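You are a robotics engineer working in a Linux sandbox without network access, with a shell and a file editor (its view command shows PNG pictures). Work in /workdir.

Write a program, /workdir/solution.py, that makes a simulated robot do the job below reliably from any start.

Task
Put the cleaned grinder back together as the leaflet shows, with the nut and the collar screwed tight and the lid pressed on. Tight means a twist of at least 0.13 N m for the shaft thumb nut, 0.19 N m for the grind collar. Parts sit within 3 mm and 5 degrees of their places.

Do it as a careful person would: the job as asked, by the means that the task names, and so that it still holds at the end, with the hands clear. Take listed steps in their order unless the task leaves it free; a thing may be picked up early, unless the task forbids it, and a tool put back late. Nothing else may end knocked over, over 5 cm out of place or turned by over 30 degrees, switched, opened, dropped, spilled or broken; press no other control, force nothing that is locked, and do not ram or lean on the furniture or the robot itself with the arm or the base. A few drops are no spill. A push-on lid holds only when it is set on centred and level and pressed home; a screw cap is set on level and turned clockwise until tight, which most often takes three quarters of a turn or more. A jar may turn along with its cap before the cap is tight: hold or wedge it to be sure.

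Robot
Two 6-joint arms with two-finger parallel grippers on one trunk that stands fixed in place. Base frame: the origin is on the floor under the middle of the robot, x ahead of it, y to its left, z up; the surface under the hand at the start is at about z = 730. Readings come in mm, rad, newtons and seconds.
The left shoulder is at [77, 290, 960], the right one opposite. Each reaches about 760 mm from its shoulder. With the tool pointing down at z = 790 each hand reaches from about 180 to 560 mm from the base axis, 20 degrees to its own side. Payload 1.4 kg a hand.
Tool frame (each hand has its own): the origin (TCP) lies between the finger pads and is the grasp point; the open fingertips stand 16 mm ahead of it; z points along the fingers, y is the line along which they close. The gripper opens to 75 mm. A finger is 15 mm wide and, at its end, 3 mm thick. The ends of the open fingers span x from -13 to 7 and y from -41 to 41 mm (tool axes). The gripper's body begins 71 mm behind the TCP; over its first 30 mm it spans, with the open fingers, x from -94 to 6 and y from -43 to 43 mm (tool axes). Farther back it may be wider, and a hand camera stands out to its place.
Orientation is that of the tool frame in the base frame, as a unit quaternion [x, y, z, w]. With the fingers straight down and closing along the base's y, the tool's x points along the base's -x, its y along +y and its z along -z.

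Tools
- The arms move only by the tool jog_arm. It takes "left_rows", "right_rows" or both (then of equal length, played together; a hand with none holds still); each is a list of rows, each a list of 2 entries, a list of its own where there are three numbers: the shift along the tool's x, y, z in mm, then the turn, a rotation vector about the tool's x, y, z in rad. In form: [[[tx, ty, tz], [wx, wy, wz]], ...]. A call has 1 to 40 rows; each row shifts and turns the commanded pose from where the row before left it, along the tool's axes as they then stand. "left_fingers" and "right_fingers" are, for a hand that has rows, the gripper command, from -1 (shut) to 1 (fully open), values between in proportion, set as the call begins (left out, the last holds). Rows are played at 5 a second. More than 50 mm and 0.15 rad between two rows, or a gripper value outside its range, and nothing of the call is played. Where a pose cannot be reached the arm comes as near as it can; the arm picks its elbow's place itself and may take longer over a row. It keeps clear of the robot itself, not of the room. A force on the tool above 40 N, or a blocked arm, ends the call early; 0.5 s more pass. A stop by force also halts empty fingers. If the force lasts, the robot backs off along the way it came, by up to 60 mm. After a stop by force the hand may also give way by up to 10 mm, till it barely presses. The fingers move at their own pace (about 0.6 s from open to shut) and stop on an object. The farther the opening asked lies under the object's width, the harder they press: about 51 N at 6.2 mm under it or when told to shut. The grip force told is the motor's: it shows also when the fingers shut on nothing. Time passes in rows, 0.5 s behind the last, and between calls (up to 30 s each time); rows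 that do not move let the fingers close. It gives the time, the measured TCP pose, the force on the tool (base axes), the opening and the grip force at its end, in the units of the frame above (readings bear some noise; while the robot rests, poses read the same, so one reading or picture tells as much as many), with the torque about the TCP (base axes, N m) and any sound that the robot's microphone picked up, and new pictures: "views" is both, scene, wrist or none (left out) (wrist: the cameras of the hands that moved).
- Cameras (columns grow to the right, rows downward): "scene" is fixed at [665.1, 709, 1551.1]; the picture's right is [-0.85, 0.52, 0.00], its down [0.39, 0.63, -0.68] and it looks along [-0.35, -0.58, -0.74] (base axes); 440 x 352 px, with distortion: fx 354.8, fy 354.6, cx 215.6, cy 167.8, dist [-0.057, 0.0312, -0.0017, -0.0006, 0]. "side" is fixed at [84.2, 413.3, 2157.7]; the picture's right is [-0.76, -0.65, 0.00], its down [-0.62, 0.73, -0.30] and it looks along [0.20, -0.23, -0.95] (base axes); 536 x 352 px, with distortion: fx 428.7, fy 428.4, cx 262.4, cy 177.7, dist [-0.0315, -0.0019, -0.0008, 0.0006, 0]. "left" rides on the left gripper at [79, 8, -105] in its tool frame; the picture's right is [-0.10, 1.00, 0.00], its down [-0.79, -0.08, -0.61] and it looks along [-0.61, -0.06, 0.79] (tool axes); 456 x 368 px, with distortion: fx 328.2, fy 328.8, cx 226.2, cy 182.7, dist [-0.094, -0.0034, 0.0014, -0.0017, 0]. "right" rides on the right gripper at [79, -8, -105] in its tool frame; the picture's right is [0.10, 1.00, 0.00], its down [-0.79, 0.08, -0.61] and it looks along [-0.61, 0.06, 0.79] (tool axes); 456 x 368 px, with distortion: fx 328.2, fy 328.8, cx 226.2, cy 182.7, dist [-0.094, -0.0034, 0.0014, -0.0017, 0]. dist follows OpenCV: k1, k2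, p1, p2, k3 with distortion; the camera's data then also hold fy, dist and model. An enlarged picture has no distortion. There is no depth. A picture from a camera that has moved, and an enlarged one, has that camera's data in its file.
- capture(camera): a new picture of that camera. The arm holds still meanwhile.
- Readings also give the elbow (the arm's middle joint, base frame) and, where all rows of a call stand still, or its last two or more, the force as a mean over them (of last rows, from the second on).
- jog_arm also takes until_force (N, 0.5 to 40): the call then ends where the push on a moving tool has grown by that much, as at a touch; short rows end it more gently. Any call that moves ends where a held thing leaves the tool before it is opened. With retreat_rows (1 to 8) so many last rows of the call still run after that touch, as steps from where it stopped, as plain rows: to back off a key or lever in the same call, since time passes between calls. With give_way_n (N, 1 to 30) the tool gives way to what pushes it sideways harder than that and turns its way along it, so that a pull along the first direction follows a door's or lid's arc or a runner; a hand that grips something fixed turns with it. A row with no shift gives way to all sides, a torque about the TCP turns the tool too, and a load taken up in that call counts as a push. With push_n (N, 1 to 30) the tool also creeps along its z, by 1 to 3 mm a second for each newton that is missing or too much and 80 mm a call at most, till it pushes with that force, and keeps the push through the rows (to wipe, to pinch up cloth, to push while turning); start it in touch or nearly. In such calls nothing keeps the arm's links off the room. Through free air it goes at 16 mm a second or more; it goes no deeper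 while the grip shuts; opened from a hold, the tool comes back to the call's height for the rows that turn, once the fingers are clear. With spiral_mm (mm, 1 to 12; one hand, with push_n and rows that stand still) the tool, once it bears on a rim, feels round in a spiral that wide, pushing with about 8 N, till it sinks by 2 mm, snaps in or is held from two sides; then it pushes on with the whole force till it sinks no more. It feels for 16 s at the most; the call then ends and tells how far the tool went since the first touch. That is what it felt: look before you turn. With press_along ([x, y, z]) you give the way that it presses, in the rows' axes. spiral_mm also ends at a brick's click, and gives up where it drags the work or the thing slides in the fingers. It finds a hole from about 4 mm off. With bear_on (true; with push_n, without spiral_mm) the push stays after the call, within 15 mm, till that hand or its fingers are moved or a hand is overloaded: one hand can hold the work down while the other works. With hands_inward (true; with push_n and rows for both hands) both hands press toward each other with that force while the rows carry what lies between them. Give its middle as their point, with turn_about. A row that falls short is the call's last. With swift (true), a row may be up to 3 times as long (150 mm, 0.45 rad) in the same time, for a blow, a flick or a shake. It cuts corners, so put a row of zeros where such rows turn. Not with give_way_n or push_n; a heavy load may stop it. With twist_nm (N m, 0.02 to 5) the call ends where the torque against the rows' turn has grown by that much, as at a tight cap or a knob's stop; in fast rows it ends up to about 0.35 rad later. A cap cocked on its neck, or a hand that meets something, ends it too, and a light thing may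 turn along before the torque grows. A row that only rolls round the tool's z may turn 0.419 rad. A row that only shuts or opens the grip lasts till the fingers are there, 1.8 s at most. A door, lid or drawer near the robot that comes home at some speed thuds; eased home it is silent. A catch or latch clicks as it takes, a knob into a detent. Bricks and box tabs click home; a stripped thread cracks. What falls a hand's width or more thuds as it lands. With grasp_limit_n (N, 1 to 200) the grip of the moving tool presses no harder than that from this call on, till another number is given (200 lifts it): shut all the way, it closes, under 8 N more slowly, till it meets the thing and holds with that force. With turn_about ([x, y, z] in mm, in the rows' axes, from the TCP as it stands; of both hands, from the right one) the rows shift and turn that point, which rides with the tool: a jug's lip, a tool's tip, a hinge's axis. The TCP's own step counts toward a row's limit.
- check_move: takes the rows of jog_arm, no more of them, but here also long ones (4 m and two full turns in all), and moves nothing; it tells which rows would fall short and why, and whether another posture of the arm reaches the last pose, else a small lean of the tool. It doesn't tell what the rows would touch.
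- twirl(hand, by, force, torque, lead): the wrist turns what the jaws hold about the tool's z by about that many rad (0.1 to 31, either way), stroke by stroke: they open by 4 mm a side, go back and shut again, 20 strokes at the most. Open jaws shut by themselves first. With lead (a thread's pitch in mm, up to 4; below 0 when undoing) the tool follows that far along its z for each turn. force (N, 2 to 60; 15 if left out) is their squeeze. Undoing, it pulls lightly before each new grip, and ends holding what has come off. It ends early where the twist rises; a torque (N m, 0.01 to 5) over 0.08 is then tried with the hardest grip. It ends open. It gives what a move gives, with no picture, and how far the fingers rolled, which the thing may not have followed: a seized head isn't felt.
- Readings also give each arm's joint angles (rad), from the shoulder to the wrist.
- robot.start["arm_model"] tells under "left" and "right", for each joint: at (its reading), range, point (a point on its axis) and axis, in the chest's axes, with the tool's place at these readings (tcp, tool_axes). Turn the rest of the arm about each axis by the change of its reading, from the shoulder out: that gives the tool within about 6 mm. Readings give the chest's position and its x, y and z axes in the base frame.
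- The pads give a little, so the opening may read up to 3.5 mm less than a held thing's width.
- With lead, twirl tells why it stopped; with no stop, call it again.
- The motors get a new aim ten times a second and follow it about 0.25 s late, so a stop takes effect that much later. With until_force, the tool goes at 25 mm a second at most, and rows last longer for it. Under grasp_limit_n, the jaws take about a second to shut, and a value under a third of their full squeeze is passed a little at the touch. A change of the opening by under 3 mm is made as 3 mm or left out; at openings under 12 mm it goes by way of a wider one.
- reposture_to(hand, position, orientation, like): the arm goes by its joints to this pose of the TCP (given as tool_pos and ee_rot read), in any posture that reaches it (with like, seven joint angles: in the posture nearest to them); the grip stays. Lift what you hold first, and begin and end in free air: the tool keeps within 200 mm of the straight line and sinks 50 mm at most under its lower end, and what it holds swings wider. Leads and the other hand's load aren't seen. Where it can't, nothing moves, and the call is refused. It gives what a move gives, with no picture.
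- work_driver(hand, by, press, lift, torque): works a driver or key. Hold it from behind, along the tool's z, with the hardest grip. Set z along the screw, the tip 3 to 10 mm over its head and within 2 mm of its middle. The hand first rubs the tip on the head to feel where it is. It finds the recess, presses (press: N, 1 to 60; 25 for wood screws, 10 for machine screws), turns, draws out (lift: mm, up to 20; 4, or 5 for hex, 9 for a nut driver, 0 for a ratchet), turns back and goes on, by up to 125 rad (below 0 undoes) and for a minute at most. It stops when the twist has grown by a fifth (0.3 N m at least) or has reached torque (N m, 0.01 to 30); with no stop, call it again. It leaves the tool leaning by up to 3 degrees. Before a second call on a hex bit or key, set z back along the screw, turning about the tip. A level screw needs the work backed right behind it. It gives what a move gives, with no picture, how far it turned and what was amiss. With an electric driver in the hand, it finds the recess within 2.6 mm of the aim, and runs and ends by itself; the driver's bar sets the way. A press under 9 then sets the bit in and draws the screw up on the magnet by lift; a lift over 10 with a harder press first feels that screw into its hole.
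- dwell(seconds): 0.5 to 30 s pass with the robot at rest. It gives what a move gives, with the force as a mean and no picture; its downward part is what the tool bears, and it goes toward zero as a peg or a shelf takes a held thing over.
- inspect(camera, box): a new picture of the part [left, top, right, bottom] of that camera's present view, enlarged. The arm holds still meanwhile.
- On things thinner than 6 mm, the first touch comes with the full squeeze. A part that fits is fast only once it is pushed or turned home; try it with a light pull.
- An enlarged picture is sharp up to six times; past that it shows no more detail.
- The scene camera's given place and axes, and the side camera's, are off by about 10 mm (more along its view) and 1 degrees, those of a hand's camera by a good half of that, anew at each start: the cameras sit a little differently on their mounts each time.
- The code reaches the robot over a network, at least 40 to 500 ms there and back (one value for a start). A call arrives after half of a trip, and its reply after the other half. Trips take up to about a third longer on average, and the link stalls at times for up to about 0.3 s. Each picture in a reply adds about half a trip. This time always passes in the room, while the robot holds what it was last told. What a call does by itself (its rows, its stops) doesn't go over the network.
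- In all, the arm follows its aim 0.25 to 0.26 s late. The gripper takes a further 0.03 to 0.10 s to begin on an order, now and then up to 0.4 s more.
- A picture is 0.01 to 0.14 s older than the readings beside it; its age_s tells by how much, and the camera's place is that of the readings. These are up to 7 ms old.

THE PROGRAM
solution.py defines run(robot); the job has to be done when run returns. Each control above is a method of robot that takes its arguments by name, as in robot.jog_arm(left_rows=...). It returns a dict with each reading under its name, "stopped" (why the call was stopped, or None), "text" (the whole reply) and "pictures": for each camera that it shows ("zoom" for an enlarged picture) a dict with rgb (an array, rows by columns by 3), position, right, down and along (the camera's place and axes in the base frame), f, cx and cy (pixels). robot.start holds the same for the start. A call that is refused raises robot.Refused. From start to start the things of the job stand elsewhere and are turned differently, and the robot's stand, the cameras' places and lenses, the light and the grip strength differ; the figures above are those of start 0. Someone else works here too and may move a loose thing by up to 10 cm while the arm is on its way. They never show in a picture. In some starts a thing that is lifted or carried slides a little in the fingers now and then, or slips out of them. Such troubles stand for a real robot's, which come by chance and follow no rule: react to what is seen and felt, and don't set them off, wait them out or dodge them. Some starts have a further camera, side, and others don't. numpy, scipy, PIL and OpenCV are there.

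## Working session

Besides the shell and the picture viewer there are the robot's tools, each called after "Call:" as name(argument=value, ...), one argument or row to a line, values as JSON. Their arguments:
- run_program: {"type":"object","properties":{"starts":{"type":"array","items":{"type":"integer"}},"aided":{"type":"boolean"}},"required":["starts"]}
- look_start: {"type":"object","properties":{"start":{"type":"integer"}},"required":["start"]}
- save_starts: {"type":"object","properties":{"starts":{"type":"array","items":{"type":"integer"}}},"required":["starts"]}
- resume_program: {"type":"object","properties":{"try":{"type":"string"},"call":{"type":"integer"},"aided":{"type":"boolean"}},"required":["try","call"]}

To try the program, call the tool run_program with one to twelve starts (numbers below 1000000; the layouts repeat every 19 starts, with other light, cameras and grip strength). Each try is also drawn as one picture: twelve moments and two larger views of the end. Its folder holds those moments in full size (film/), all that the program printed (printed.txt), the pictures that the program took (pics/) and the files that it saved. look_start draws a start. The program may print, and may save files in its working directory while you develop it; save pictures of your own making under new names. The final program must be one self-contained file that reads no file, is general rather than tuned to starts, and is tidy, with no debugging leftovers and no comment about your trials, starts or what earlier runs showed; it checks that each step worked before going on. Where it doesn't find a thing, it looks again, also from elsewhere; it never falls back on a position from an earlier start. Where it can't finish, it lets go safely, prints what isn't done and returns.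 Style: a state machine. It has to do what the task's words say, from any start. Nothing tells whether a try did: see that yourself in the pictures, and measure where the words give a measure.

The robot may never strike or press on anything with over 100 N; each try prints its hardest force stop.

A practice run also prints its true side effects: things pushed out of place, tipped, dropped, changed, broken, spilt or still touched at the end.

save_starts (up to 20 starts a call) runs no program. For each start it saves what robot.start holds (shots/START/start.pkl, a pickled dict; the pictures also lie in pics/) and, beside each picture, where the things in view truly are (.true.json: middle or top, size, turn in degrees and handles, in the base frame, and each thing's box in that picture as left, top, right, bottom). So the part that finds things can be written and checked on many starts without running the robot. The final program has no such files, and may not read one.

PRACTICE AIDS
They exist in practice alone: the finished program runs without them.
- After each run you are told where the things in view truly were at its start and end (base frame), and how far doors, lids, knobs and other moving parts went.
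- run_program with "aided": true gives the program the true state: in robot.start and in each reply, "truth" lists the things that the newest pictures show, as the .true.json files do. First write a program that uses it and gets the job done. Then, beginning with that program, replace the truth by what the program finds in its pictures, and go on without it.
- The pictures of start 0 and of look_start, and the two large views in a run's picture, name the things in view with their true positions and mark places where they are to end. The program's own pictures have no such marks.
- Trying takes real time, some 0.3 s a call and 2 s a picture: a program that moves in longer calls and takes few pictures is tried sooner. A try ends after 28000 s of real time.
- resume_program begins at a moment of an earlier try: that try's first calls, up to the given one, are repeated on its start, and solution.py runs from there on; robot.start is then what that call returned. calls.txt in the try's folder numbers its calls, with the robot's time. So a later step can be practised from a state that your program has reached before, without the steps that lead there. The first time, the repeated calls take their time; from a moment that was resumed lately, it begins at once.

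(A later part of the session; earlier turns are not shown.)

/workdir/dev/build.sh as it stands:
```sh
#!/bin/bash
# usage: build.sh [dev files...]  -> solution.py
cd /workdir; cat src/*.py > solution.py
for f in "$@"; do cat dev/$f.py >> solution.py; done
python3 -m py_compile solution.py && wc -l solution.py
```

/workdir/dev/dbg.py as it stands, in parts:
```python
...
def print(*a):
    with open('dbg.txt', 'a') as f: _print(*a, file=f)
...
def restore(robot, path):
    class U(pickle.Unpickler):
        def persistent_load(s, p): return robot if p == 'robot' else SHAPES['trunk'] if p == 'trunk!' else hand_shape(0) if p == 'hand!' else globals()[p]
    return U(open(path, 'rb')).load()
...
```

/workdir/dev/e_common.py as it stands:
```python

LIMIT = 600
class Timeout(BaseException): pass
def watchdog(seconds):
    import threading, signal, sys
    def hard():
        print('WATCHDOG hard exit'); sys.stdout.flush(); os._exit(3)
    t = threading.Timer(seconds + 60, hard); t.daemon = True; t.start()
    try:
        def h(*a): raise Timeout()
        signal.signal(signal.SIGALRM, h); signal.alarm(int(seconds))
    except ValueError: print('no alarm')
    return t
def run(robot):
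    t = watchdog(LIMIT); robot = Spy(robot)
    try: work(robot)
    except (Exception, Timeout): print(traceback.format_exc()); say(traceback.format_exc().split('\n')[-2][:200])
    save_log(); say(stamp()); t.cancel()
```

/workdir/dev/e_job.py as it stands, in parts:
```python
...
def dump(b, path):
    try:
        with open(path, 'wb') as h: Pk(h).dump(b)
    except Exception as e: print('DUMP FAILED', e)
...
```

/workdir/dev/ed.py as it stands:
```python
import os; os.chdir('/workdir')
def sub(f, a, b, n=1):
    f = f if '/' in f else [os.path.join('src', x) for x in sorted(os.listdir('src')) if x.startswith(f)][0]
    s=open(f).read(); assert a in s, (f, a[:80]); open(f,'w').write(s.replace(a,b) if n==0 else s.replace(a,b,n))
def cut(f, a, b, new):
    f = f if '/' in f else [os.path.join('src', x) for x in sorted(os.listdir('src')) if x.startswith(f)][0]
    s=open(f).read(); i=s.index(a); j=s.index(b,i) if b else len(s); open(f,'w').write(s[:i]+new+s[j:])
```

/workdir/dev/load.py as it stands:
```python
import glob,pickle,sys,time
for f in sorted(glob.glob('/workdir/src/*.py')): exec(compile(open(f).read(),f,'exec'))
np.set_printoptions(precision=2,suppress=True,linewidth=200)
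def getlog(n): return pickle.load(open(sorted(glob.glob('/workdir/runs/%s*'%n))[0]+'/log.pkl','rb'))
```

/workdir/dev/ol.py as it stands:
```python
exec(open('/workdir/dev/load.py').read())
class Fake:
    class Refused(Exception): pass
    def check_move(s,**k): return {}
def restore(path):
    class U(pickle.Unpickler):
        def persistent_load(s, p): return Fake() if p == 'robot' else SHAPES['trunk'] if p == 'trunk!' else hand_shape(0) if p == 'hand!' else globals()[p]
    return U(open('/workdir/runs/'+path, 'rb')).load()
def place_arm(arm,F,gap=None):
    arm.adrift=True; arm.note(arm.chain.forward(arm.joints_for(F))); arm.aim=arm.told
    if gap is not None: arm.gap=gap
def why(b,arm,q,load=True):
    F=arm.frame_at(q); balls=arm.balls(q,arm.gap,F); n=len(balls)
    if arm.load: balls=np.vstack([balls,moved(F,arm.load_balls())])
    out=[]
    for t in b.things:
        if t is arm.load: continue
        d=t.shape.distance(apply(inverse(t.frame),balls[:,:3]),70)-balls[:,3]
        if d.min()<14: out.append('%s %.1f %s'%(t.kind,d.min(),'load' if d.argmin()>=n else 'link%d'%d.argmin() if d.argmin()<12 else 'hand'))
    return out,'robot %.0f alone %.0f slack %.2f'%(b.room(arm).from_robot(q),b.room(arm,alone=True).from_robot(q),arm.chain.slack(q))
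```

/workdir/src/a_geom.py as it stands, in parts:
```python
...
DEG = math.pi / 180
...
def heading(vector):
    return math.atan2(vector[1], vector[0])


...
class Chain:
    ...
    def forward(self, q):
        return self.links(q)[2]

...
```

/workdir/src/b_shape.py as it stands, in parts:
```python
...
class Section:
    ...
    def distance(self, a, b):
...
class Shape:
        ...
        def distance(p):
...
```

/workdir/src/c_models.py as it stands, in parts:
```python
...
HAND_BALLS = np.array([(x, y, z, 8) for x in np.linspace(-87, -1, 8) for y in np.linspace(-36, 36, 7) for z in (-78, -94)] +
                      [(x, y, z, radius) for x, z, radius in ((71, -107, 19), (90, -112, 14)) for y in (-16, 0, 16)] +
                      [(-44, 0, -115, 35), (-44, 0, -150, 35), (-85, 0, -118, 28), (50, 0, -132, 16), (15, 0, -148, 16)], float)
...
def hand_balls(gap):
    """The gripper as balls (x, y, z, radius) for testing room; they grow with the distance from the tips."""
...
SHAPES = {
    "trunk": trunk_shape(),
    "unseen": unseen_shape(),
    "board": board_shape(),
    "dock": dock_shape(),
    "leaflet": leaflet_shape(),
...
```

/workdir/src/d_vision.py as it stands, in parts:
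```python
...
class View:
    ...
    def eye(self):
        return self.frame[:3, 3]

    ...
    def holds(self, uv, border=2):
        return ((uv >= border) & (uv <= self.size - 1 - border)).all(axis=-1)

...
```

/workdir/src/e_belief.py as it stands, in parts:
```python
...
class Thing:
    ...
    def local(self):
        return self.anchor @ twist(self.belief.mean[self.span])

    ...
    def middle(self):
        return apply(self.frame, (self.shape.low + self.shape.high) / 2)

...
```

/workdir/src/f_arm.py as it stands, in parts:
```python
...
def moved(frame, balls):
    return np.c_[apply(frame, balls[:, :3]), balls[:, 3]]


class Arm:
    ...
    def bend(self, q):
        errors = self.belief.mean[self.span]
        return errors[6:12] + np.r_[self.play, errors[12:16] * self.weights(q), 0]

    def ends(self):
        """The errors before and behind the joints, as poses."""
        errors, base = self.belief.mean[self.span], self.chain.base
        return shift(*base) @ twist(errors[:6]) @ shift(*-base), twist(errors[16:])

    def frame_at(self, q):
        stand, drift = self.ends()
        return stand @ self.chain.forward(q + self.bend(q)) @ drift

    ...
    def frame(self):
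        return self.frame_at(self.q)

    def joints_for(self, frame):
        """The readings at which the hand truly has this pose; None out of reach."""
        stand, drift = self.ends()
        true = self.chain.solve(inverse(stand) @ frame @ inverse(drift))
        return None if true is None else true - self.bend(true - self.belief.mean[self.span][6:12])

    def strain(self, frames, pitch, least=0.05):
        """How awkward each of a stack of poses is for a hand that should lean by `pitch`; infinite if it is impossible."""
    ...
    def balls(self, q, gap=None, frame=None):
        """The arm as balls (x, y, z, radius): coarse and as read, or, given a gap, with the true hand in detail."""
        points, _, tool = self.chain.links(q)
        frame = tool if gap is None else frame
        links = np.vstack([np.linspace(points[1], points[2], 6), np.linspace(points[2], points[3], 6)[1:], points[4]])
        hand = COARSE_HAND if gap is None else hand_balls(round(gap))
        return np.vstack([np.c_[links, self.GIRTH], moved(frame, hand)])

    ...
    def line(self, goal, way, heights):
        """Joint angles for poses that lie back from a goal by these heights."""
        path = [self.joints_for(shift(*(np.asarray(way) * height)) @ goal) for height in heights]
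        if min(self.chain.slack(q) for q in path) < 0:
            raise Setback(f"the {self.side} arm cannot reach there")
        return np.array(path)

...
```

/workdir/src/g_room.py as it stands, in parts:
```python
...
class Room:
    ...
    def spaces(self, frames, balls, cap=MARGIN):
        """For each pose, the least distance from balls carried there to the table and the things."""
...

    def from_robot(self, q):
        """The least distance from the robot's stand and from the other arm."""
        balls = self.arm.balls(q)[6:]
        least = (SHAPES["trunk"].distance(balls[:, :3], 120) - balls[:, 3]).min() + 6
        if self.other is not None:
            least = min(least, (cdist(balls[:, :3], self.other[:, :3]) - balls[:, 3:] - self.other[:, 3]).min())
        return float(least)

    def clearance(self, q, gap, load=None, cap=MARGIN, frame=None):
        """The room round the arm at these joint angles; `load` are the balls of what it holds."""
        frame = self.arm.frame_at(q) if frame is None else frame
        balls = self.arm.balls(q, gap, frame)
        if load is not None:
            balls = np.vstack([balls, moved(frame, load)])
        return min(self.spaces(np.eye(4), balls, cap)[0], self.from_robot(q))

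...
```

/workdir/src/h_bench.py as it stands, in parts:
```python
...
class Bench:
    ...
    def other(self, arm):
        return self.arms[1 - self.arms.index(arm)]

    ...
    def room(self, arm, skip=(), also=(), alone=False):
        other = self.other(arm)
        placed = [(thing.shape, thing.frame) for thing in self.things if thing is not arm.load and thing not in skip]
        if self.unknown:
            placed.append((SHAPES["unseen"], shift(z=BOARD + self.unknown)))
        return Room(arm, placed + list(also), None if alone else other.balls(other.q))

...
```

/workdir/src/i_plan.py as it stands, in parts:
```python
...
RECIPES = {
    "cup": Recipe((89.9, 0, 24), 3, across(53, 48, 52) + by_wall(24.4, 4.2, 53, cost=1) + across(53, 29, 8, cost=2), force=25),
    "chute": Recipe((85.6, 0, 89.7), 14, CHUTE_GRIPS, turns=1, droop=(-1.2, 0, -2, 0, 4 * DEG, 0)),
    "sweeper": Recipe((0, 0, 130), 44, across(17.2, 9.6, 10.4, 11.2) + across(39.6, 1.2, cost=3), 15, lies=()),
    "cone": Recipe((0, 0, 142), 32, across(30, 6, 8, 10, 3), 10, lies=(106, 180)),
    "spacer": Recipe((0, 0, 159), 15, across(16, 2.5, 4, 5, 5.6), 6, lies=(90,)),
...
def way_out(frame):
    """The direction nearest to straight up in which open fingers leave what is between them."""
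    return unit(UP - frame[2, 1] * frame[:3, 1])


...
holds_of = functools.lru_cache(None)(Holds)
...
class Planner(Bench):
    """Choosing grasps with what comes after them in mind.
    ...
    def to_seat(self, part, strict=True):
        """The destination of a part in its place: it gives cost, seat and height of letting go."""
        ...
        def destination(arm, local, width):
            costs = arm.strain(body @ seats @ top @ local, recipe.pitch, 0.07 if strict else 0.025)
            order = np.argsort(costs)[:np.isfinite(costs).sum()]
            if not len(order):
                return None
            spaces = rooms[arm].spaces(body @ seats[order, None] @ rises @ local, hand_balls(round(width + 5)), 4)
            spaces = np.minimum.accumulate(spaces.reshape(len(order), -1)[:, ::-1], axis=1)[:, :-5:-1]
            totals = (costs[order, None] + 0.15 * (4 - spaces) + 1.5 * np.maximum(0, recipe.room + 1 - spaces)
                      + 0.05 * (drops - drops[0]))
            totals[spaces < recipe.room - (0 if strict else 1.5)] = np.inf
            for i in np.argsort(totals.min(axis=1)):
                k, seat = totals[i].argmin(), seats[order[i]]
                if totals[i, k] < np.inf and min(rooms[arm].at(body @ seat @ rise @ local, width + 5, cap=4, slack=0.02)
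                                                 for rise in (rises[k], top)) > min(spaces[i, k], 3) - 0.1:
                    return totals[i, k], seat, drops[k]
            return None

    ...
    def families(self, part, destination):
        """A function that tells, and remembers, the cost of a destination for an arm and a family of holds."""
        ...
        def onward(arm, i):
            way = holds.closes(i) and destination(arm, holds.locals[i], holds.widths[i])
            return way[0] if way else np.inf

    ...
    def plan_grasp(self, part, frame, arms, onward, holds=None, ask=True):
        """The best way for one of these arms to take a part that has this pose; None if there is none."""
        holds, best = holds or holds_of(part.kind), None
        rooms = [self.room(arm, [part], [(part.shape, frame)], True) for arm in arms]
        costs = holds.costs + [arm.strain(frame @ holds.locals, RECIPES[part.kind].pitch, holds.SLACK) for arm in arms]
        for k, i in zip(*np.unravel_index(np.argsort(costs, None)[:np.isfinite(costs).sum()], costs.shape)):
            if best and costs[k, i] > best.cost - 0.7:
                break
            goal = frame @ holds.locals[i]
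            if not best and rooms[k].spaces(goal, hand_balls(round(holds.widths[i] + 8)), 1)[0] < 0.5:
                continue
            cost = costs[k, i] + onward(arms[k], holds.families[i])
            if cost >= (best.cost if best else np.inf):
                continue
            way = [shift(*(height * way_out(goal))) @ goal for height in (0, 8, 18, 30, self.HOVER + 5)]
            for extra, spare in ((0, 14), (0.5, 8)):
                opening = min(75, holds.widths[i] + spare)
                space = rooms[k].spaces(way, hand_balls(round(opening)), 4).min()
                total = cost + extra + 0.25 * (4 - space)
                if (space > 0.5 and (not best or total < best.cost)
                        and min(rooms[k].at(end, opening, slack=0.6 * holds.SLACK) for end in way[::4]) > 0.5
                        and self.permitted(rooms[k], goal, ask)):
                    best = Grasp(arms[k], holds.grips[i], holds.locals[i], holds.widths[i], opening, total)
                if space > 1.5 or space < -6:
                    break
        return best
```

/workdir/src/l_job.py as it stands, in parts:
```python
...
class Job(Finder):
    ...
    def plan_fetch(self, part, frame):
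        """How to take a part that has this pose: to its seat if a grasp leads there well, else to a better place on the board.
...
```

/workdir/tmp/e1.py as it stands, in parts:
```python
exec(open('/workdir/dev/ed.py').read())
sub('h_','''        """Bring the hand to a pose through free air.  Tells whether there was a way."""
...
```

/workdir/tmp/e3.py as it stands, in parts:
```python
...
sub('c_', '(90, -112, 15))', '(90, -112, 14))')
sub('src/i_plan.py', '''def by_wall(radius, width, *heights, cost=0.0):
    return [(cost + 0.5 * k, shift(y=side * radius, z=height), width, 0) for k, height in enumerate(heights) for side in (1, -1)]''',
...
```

```bash
cd /workdir; export OMP_NUM_THREADS=1 OPENBLAS_NUM_THREADS=1; cat > tmp/t51.py <<'E'
exec(open('/workdir/dev/ol.py').read())
np.set_printoptions(precision=1,suppress=True,linewidth=200)
def trunk_gaps(arm,q,gap=70):
    T=SHAPES['trunk']
    read=arm.balls(q)[6:]; d0=T.distance(read[:,:3],120)-read[:,3]
    F=arm.chain.forward(q+arm.bend(q))@arm.ends()[1]
    b=moved(F,hand_balls(gap)); d1=T.distance(b[:,:3],120)-b[:,3]
    b2=moved(arm.frame_at(q),hand_balls(gap)); d2=T.distance(b2[:,:3],120)-b2[:,3]
    return 'read %.1f  bent %.1f %s  world %.1f'%(d0.min(),d1.min(),b[d1.argmin()],d2.min())
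if __name__=='__main__':
  for n in (12,13,14):
    b=restore('051_start51/cp_%02d.pkl'%n); print(n,b.part and b.part.kind,[p.kind for p in b.done][-1:])
  b=restore('051_start51/cp_13.pkl'); part=next(p for p in b.parts if p.kind=='hopper'); arm=b.arms[1]
  print(part.middle, b.belief.mean[arm.span][:12]*np.r_[1,1,1,[57.3]*9], arm.camera.local[:3,3])
  h=holds_of('hopper'); costs=h.costs+arm.strain(part.frame@h.locals,15*DEG)
  for i in np.argsort(costs)[:25]:
    F=part.frame@h.locals[i]; q=arm.joints_for(F)
    print('%.2f'%costs[i],'pitch %.0f yaw %.0f'%(np.degrees(np.arctan2(-F[2,0],-F[2,2])),np.degrees(heading(-F[:3,0]))),trunk_gaps(arm,q))
E
python3 tmp/t51.py; grep -n "log.pkl" -B8 dev/e_common.py dev/dbg.py dev/e_job.py | cut -c1-220 | head -30
```

```text
12 None ['collar']
13 None ['guard']
14 None ['hopper']
[ 288.5 -296.   759. ] [-19.7  -7.    3.   -0.1  -0.7   0.2   0.   -0.2   0.   -6.2  -0.6  -2.6] [  77.5   -4.  -100.3]
0.06 pitch 15 yaw -2 read 14.5  bent 19.9 [ 188.7 -301.1  860.5   14. ]  world 6.0
0.07 pitch 15 yaw 13 read 14.8  bent 19.8 [ 188.6 -300.4  860.5   14. ]  world 5.9
0.16 pitch 10 yaw -2 read 29.7  bent 32.0 [ 197.8 -301.4  870.4   14. ]  world 19.4
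0.16 pitch 20 yaw -2 read -0.7  bent 10.0 [ 180.5 -300.8  849.9   14. ]  world -7.0
0.16 pitch 10 yaw 13 read 29.7  bent 31.8 [ 197.5 -298.4  870.4   14. ]  world 19.2
0.17 pitch 20 yaw 13 read -0.1  bent 10.1 [ 180.6 -302.2  849.9   14. ]  world -7.0
0.18 pitch 15 yaw -17 read 15.5  bent 20.8 [ 189.7 -269.8  860.5   14. ]  world 6.6
0.18 pitch 15 yaw 28 read 18.2  bent 26.4 [ 195.5 -330.9  860.4   14. ]  world 11.1
0.25 pitch 5 yaw 13 read 44.6  bent 44.6 [ 207.2 -296.2  879.4   14. ]  world 32.3
0.25 pitch 5 yaw -2 read 44.8  bent 45.0 [ 207.7 -301.8  879.4   14. ]  world 32.7
0.26 pitch 10 yaw 28 read 32.7  bent 37.3 [ 203.6 -326.7  870.3   14. ]  world 23.5
0.26 pitch 10 yaw -17 read 30.4  bent 32.6 [ 198.4 -272.4  870.4   14. ]  world 19.7
0.26 pitch 25 yaw -2 read -13.1  bent 2.7 [ 173.2 -300.5  838.6   14. ]  world -15.5
0.28 pitch 25 yaw 13 read -13.1  bent 3.0 [ 173.5 -303.7  838.6   14. ]  world -15.5
0.29 pitch 20 yaw -17 read 0.7  bent 11.4 [ 181.9 -267.4  849.9   14. ]  world -6.3
0.30 pitch 15 yaw -32 read 22.2  bent 29.6 [ 198.8 -239.9  860.4   14. ]  world 13.5
0.30 pitch 15 yaw 43 read 27.9  bent 40.6 [ 210.1 -358.6  860.1   14. ]  world 23.9
0.30 pitch 20 yaw 28 read 4.0  bent 17.8 [ 188.3 -334.7  849.8   14. ]  world -0.3
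0.34 pitch 5 yaw 28 read 47.0  bent 49.1 [ 212.4 -322.1  879.3   14. ]  world 36.1
0.35 pitch 5 yaw -17 read 45.3  bent 45.2 [ 207.9 -275.3  879.4   14. ]  world 32.8
0.35 pitch -0 yaw 13 read 59.3  bent 57.7 [ 217.6 -293.8  887.5   14. ]  world 45.4
0.35 pitch -0 yaw -2 read 59.8  bent 58.3 [ 218.4 -302.1  887.5   14. ]  world 46.0
0.36 pitch 10 yaw 43 read 40.7  bent 49.6 [ 216.8 -352.5  870.    14. ]  world 34.3
0.36 pitch 10 yaw -32 read 36.1  bent 40.0 [ 206.5 -244.6  870.3   14. ]  world 25.5
0.37 pitch 30 yaw -2 read -20.2  bent -3.5 [ 167.  -300.3  826.8   14. ]  world -21.2
dev/dbg.py-54-    print('   pic%d %s %s %s moved(cam) %s %s' % (view.n, getattr(camera.holder, 'side', 'scene')[0], thing.kind, '%.2f/%d' % (r.score, r.count) if r else 'FAIL', np.round(d, 1), truth_err(thing)))
dev/dbg.py-55-    DBG['log'].append(dict(n=view.n, kind=thing.kind, pic=dict(jpg=jpg(view), f=view.f, cx=view.middle[0], cy=view.middle[1], position=view.eye.copy(), right=view.frame[:3, 0], down=view.frame[:3, 1], along
dev/dbg.py-56-    return r
dev/dbg.py-57-Bench.fit = fit_dbg
dev/dbg.py-58-def shot(bench, arm, points=None, spare=10, label='shot'):
dev/dbg.py-59-    v = bench.snap(arm, points, spare); mark(v, Shape(), np.eye(4), (), (0, 0, 0)); flush(v, label); print('   pic%d %s' % (v.n, label))
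dev/dbg.py-60-    DBG['log'].append(dict(n=v.n, kind=label, pic=dict(jpg=jpg(v), f=v.f, cx=v.middle[0], cy=v.middle[1], position=v.eye.copy(), right=v.frame[:3, 0], down=v.frame[:3, 1], along=v.frame[:3, 2]), hands=[(a.g
dev/dbg.py-61-    return v
dev/dbg.py:62:def save_log(): pickle.dump(DBG['log'], open('log.pkl', 'wb'))
```

```bash
cd /workdir; export OMP_NUM_THREADS=1 OPENBLAS_NUM_THREADS=1; cat dev/load.py | head -12; cat > tmp/plans.py <<'E'
exec(open('/workdir/dev/ol.py').read())
import glob,sys,time
T=SHAPES['trunk']
def gaps(arm,q):
    read=arm.balls(q)[6:]; b=moved(arm.frame_at(q),HAND_BALLS)
    return (T.distance(read[:,:3],120)-read[:,3]).min(), (T.distance(b[:,:3],120)-b[:,3]).min()
Planner.permitted=lambda s,room,goal,ask: min(gaps(room.arm,q)[0] for q in room.arm.line(goal,way_out(goal),(45,20,-2)))>-0.5
out={}
for f in sorted(glob.glob('/workdir/runs/051_*/cp_*.pkl')+glob.glob('/workdir/runs/049_*/cp_*.pkl')):
    key=f.split('runs/')[1]
    try: b=restore(key)
    except Exception as e: continue
    left=[p for p in b.parts if p not in b.done]
    if not left or b.missing: continue
    part=b.part=min(left,key=lambda p:list(RECIPES).index(p.kind))
    for a in b.arms: a.spoilt=[]
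    if part.middle[0]>340 and b.body.frame[0,3]>370 and not (part.kind in('cup','chute') and b.body.frame[0,3]<450): continue
    try: cost,g,onward,direct=b.plan_fetch(part,part.frame)
    except Exception as e: print(key,'ERR',e); continue
    r=None
    if g:
        r=[*gaps(g.arm,g.arm.joints_for(part.frame@g.local))]
        if direct:
            w=b.to_seat(part)(g.arm,g.local,g.width)
            r+= [*gaps(g.arm,g.arm.joints_for(b.body.frame@w[1]@g.local))] if w else [99,99]
    out[key]=(part.kind,cost,direct,r)
pickle.dump(out,open(sys.argv[1],'wb'))
E
time python3 tmp/plans.py tmp/old.pkl; python3 - <<'E'
import pickle,numpy as np
o=pickle.load(open('/workdir/tmp/old.pkl','rb')); print(len(o))
for k,(kind,c,d,r) in o.items():
    if r is None or min(r)<14: print(k,kind,round(c,1),d,r and np.round(r))
E
```

```text
import glob,pickle,sys,time
for f in sorted(glob.glob('/workdir/src/*.py')): exec(compile(open(f).read(),f,'exec'))
np.set_printoptions(precision=2,suppress=True,linewidth=200)
def getlog(n): return pickle.load(open(sorted(glob.glob('/workdir/runs/%s*'%n))[0]+'/log.pkl','rb'))
144
049_start22/cp_03.pkl cone 4.1 True [ 2.  3. 65. 85.]
049_start25/cp_01.pkl chute 1.2 True [ 9.  6. 65. 85.]
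049_start25/cp_03.pkl cone 3.6 True [ 6. 11. 65. 85.]
049_start25/cp_05.pkl nut 4.4 False [4. 2.]
049_start28/cp_02.pkl sweeper 2.5 True [ 8.  5. 65. 85.]
049_start28/cp_10.pkl ring 2.2 True [ 4. 22. 65. 85.]
049_start30/cp_01.pkl chute 5.4 True [65. 85.  2.  4.]
049_start30/cp_02.pkl sweeper 4.3 True [ 7.  9. 65. 85.]
049_start30/cp_05.pkl nut inf True None
049_start30/cp_12.pkl guard 2.0 True [ 7.  9. 65. 85.]
049_start33/cp_01.pkl chute 1.3 True [ 4. 41. 51. 51.]
049_start33/cp_13.pkl hopper 0.8 True [ 3. -3. 65. 85.]
049_start43/cp_01.pkl chute 5.8 True [ 6.  4. 65. 85.]
049_start8/cp_01.pkl chute 8.8 False [5. 7.]
049_start8/cp_02.pkl sweeper 8.5 False [8. 6.]
049_start8/cp_05.pkl nut 6.5 False [13.  4.]
049_start8/cp_13.pkl hopper 2.4 True [-0. 15. 65. 85.]
051_start25/cp_01.pkl chute 1.3 True [ 9.  6. 65. 85.]
051_start28/cp_02.pkl sweeper 2.5 True [10.  7. 65. 85.]
051_start28/cp_10.pkl ring 2.1 True [ 0. 11. 65. 85.]
051_start31/cp_01.pkl chute inf True None
051_start31/cp_05.pkl nut 1.8 True [ 3. -2. 65. 85.]
051_start31/cp_06.pkl spring 1.9 True [13.  5. 33. 74.]
051_start31/cp_11.pkl collar 0.0 True [ 6.  9. 64. 64.]
051_start31/cp_12.pkl guard 2.2 True [ 1. -0. 60. 75.]
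051_start36/cp_01.pkl chute 7.5 False [-0.  7.]
051_start36/cp_02.pkl sweeper 2.6 True [ 8. 41. 65. 85.]
051_start36/cp_11.pkl collar 1.4 True [ 7.  2. 65. 85.]
051_start36/cp_12.pkl guard 1.5 True [19. 12. 65. 85.]
051_start36/cp_15.pkl lid 3.0 True [11. 29. 65. 85.]
051_start39/cp_12.pkl guard 0.8 True [ 3.  8. 65. 85.]
051_start40/cp_01.pkl chute 10.8 False [ 7. 10.]
051_start41/cp_03.pkl cone 3.7 True [ 2. -0. 65. 85.]
051_start45/cp_01.pkl chute 3.7 True [ 1. 30.  6. 19.]
051_start45/cp_02.pkl sweeper 2.0 True [-0. 10. 65. 85.]
051_start45/cp_12.pkl guard 2.3 True [ 2. 13. 65. 85.]
051_start45/cp_13.pkl hopper 0.3 True [ 6. 10. 65. 85.]
051_start46/cp_01.pkl chute 8.5 False [1. 1.]
051_start46/cp_02.pkl sweeper 8.5 False [7. 5.]
051_start46/cp_05.pkl nut 4.3 True [ 9. 12. 65. 85.]
051_start46/cp_06.pkl spring 3.4 True [ 5.  5. 65. 85.]
051_start46/cp_13.pkl hopper 2.4 True [-0.  9. 65. 85.]
051_start51/cp_01.pkl chute 6.2 False [ 0. 21.]
051_start51/cp_02.pkl sweeper 3.2 True [10. 11. 65. 85.]
051_start51/cp_11.pkl collar 0.3 True [18. 11. 65. 85.]
051_start51/cp_13.pkl hopper 0.9 True [ 4. -0. 65. 85.]
real	8m10.549s
user	7m58.247s
sys	0m3.647s
```

```bash
cd /workdir; export OMP_NUM_THREADS=1 OPENBLAS_NUM_THREADS=1; cat > tmp/e2.py <<'E'
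exec(open('/workdir/dev/ed.py').read())
cut('g_','    def from_robot(self, q):','    def clearance(','''    def from_robot(self, q, frame=None):
        """The least distance from the other arm, and from the robot's stand: of the arm as read and of the true hand."""
        balls, hand = self.arm.balls(q)[6:], moved(self.arm.frame_at(q) if frame is None else frame, HAND_BALLS)
        least = min((SHAPES["trunk"].distance(some[:, :3], 120) - some[:, 3]).min() + spare
                    for some, spare in ((balls, 6), (hand, 3)))
        if self.other is not None:
            least = min(least, (cdist(balls[:, :3], self.other[:, :3]) - balls[:, 3:] - self.other[:, 3]).min())
        return float(least)

    def crowding(self, frame):
        """The cost of working with the hand at a pose that is close to the robot itself."""
        return 0.07 * max(0, 20 - self.from_robot(self.arm.joints_for(frame), frame))

''')
sub('g_','self.spaces(np.eye(4), balls, cap)[0], self.from_robot(q))','self.spaces(np.eye(4), balls, cap)[0], self.from_robot(q, frame))')
sub('src/i_plan.py','''                    return totals[i, k], seat, drops[k]''','''                    return totals[i, k] + rooms[arm].crowding(body @ seat @ rises[k] @ local), seat, drops[k]''')
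sub('src/i_plan.py','''            cost = costs[k, i] + onward(arms[k], holds.families[i])
''','''            cost = costs[k, i] + onward(arms[k], holds.families[i])
            if cost < np.inf:
                cost += rooms[k].crowding(goal)
''')
E
python3 tmp/e2.py; sed -e "s#^    try: b=restore(key)#    if key not in FL: continue\n    try: b=restore(key)#" -e "s#^out={}#out={}; FL=[k for k,v in pickle.load(open('/workdir/tmp/old.pkl','rb')).items() if v[3] is None or min(v[3])<14]; FL=FL[int(sys.argv[2])::2]#" tmp/plans.py > tmp/plans2.py; time (python3 tmp/plans2.py tmp/new0.pkl 0 & python3 tmp/plans2.py tmp/new1.pkl 1; wait); python3 - <<'E'
import pickle,numpy as np
o=pickle.load(open('/workdir/tmp/old.pkl','rb')); n={**pickle.load(open('/workdir/tmp/new0.pkl','rb')),**pickle.load(open('/workdir/tmp/new1.pkl','rb'))}
f=lambda v:'%.1f %s %s'%(v[1],'D' if v[2] else '-',v[3] and [int(round(x)) for x in v[3] if x<50])
for k in sorted(n): print(k[:17],o[k][0],f(o[k]),'->',f(n[k]))
E
```

```text
049_start22/cp_03 cone 4.1 D [2, 3] -> 4.8 D [12, 14]
049_start25/cp_01 chute 1.2 D [9, 6] -> 2.0 D [9, 6]
049_start25/cp_03 cone 3.6 D [6, 11] -> 4.2 D [6, 11]
049_start25/cp_05 nut 4.4 - [4, 2] -> 4.5 - [19, 18]
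049_start28/cp_02 sweeper 2.5 D [8, 5] -> 2.8 D [28, 16]
049_start28/cp_10 ring 2.2 D [4, 22] -> 2.5 D [11, 33]
049_start30/cp_01 chute 5.4 D [2, 4] -> 6.2 D [3, 6]
049_start30/cp_02 sweeper 4.3 D [7, 9] -> 4.8 D [7, 9]
049_start30/cp_05 nut inf D None -> inf D None
049_start30/cp_12 guard 2.0 D [7, 9] -> 2.5 D [13, 17]
049_start33/cp_01 chute 1.3 D [4, 41] -> 2.0 D [3, 40]
049_start33/cp_13 hopper 0.8 D [3, -3] -> 1.0 D [28, 20]
049_start43/cp_01 chute 5.8 D [6, 4] -> 6.7 D [6, 4]
049_start8/cp_01. chute 8.8 - [5, 7] -> 9.4 - [12, 20]
049_start8/cp_02. sweeper 8.5 - [8, 6] -> 9.2 - [20, 16]
049_start8/cp_05. nut 6.5 - [13, 4] -> 6.6 - [20, 31]
049_start8/cp_13. hopper 2.4 D [0, 15] -> 2.8 D [23]
051_start25/cp_01 chute 1.3 D [9, 6] -> 2.0 D [9, 6]
051_start28/cp_02 sweeper 2.5 D [10, 7] -> 2.8 D []
051_start28/cp_10 ring 2.1 D [0, 11] -> 2.5 D [11, 33]
051_start31/cp_01 chute inf D None -> inf D None
051_start31/cp_05 nut 1.8 D [3, -2] -> 3.1 D [3, 0]
051_start31/cp_06 spring 1.9 D [13, 5, 33] -> 2.0 D [37, 39, 34, 31]
051_start31/cp_11 collar 0.0 D [6, 9] -> 0.6 D [6, 9]
051_start31/cp_12 guard 2.2 D [1, 0] -> 2.9 D [14, 17, 40]
051_start36/cp_01 chute 7.5 - [0, 7] -> 8.3 - [12, 31]
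051_start36/cp_02 sweeper 2.6 D [8, 41] -> 3.0 D [12, 45]
051_start36/cp_11 collar 1.4 D [7, 2] -> 1.6 D [27, 21]
051_start36/cp_12 guard 1.5 D [19, 12] -> 1.8 D [19, 12]
051_start36/cp_15 lid 3.0 D [11, 29] -> 3.2 D [20]
051_start39/cp_12 guard 0.8 D [3, 8] -> 1.5 D [3, 8]
051_start40/cp_01 chute 10.8 - [7, 10] -> 11.1 - [20, 23]
051_start41/cp_03 cone 3.7 D [2, 0] -> 4.5 D [12, 12]
051_start45/cp_01 chute 3.7 D [1, 30, 6, 19] -> 4.6 D [2, 6, 16, 42]
051_start45/cp_02 sweeper 2.0 D [0, 10] -> 3.0 D [0, 10]
051_start45/cp_12 guard 2.3 D [2, 13] -> 2.7 D [8, 14]
051_start45/cp_13 hopper 0.3 D [6, 10] -> 0.9 D [6, 10]
051_start46/cp_01 chute 8.5 - [1, 1] -> 9.4 - [12, 21]
051_start46/cp_02 sweeper 8.5 - [7, 5] -> 9.2 - [18, 16]
051_start46/cp_05 nut 4.3 D [9, 12] -> 4.4 D [16, 50]
051_start46/cp_06 spring 3.4 D [5, 5] -> 3.4 D []
051_start46/cp_13 hopper 2.4 D [0, 9] -> 2.7 D [21]
051_start51/cp_01 chute 6.2 - [0, 21] -> 7.5 - [0, 21]
051_start51/cp_02 sweeper 3.2 D [10, 11] -> 3.6 D [10, 11]
051_start51/cp_11 collar 0.3 D [18, 11] -> 0.7 D [18, 11]
051_start51/cp_13 hopper 0.9 D [4, 0] -> 1.1 D [16, 15]
real	4m48.443s
user	8m24.870s
sys	0m5.006s
```

```bash
cd /workdir; dev/build.sh; python3 dev/lint.py | grep -v "unused local"; cp -r src bak/src_0640; cp solution.py bak/solution_055.py
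```

```text
3012 solution.py
stored never loaded set()
unknown attrs set()
longest line 130
```

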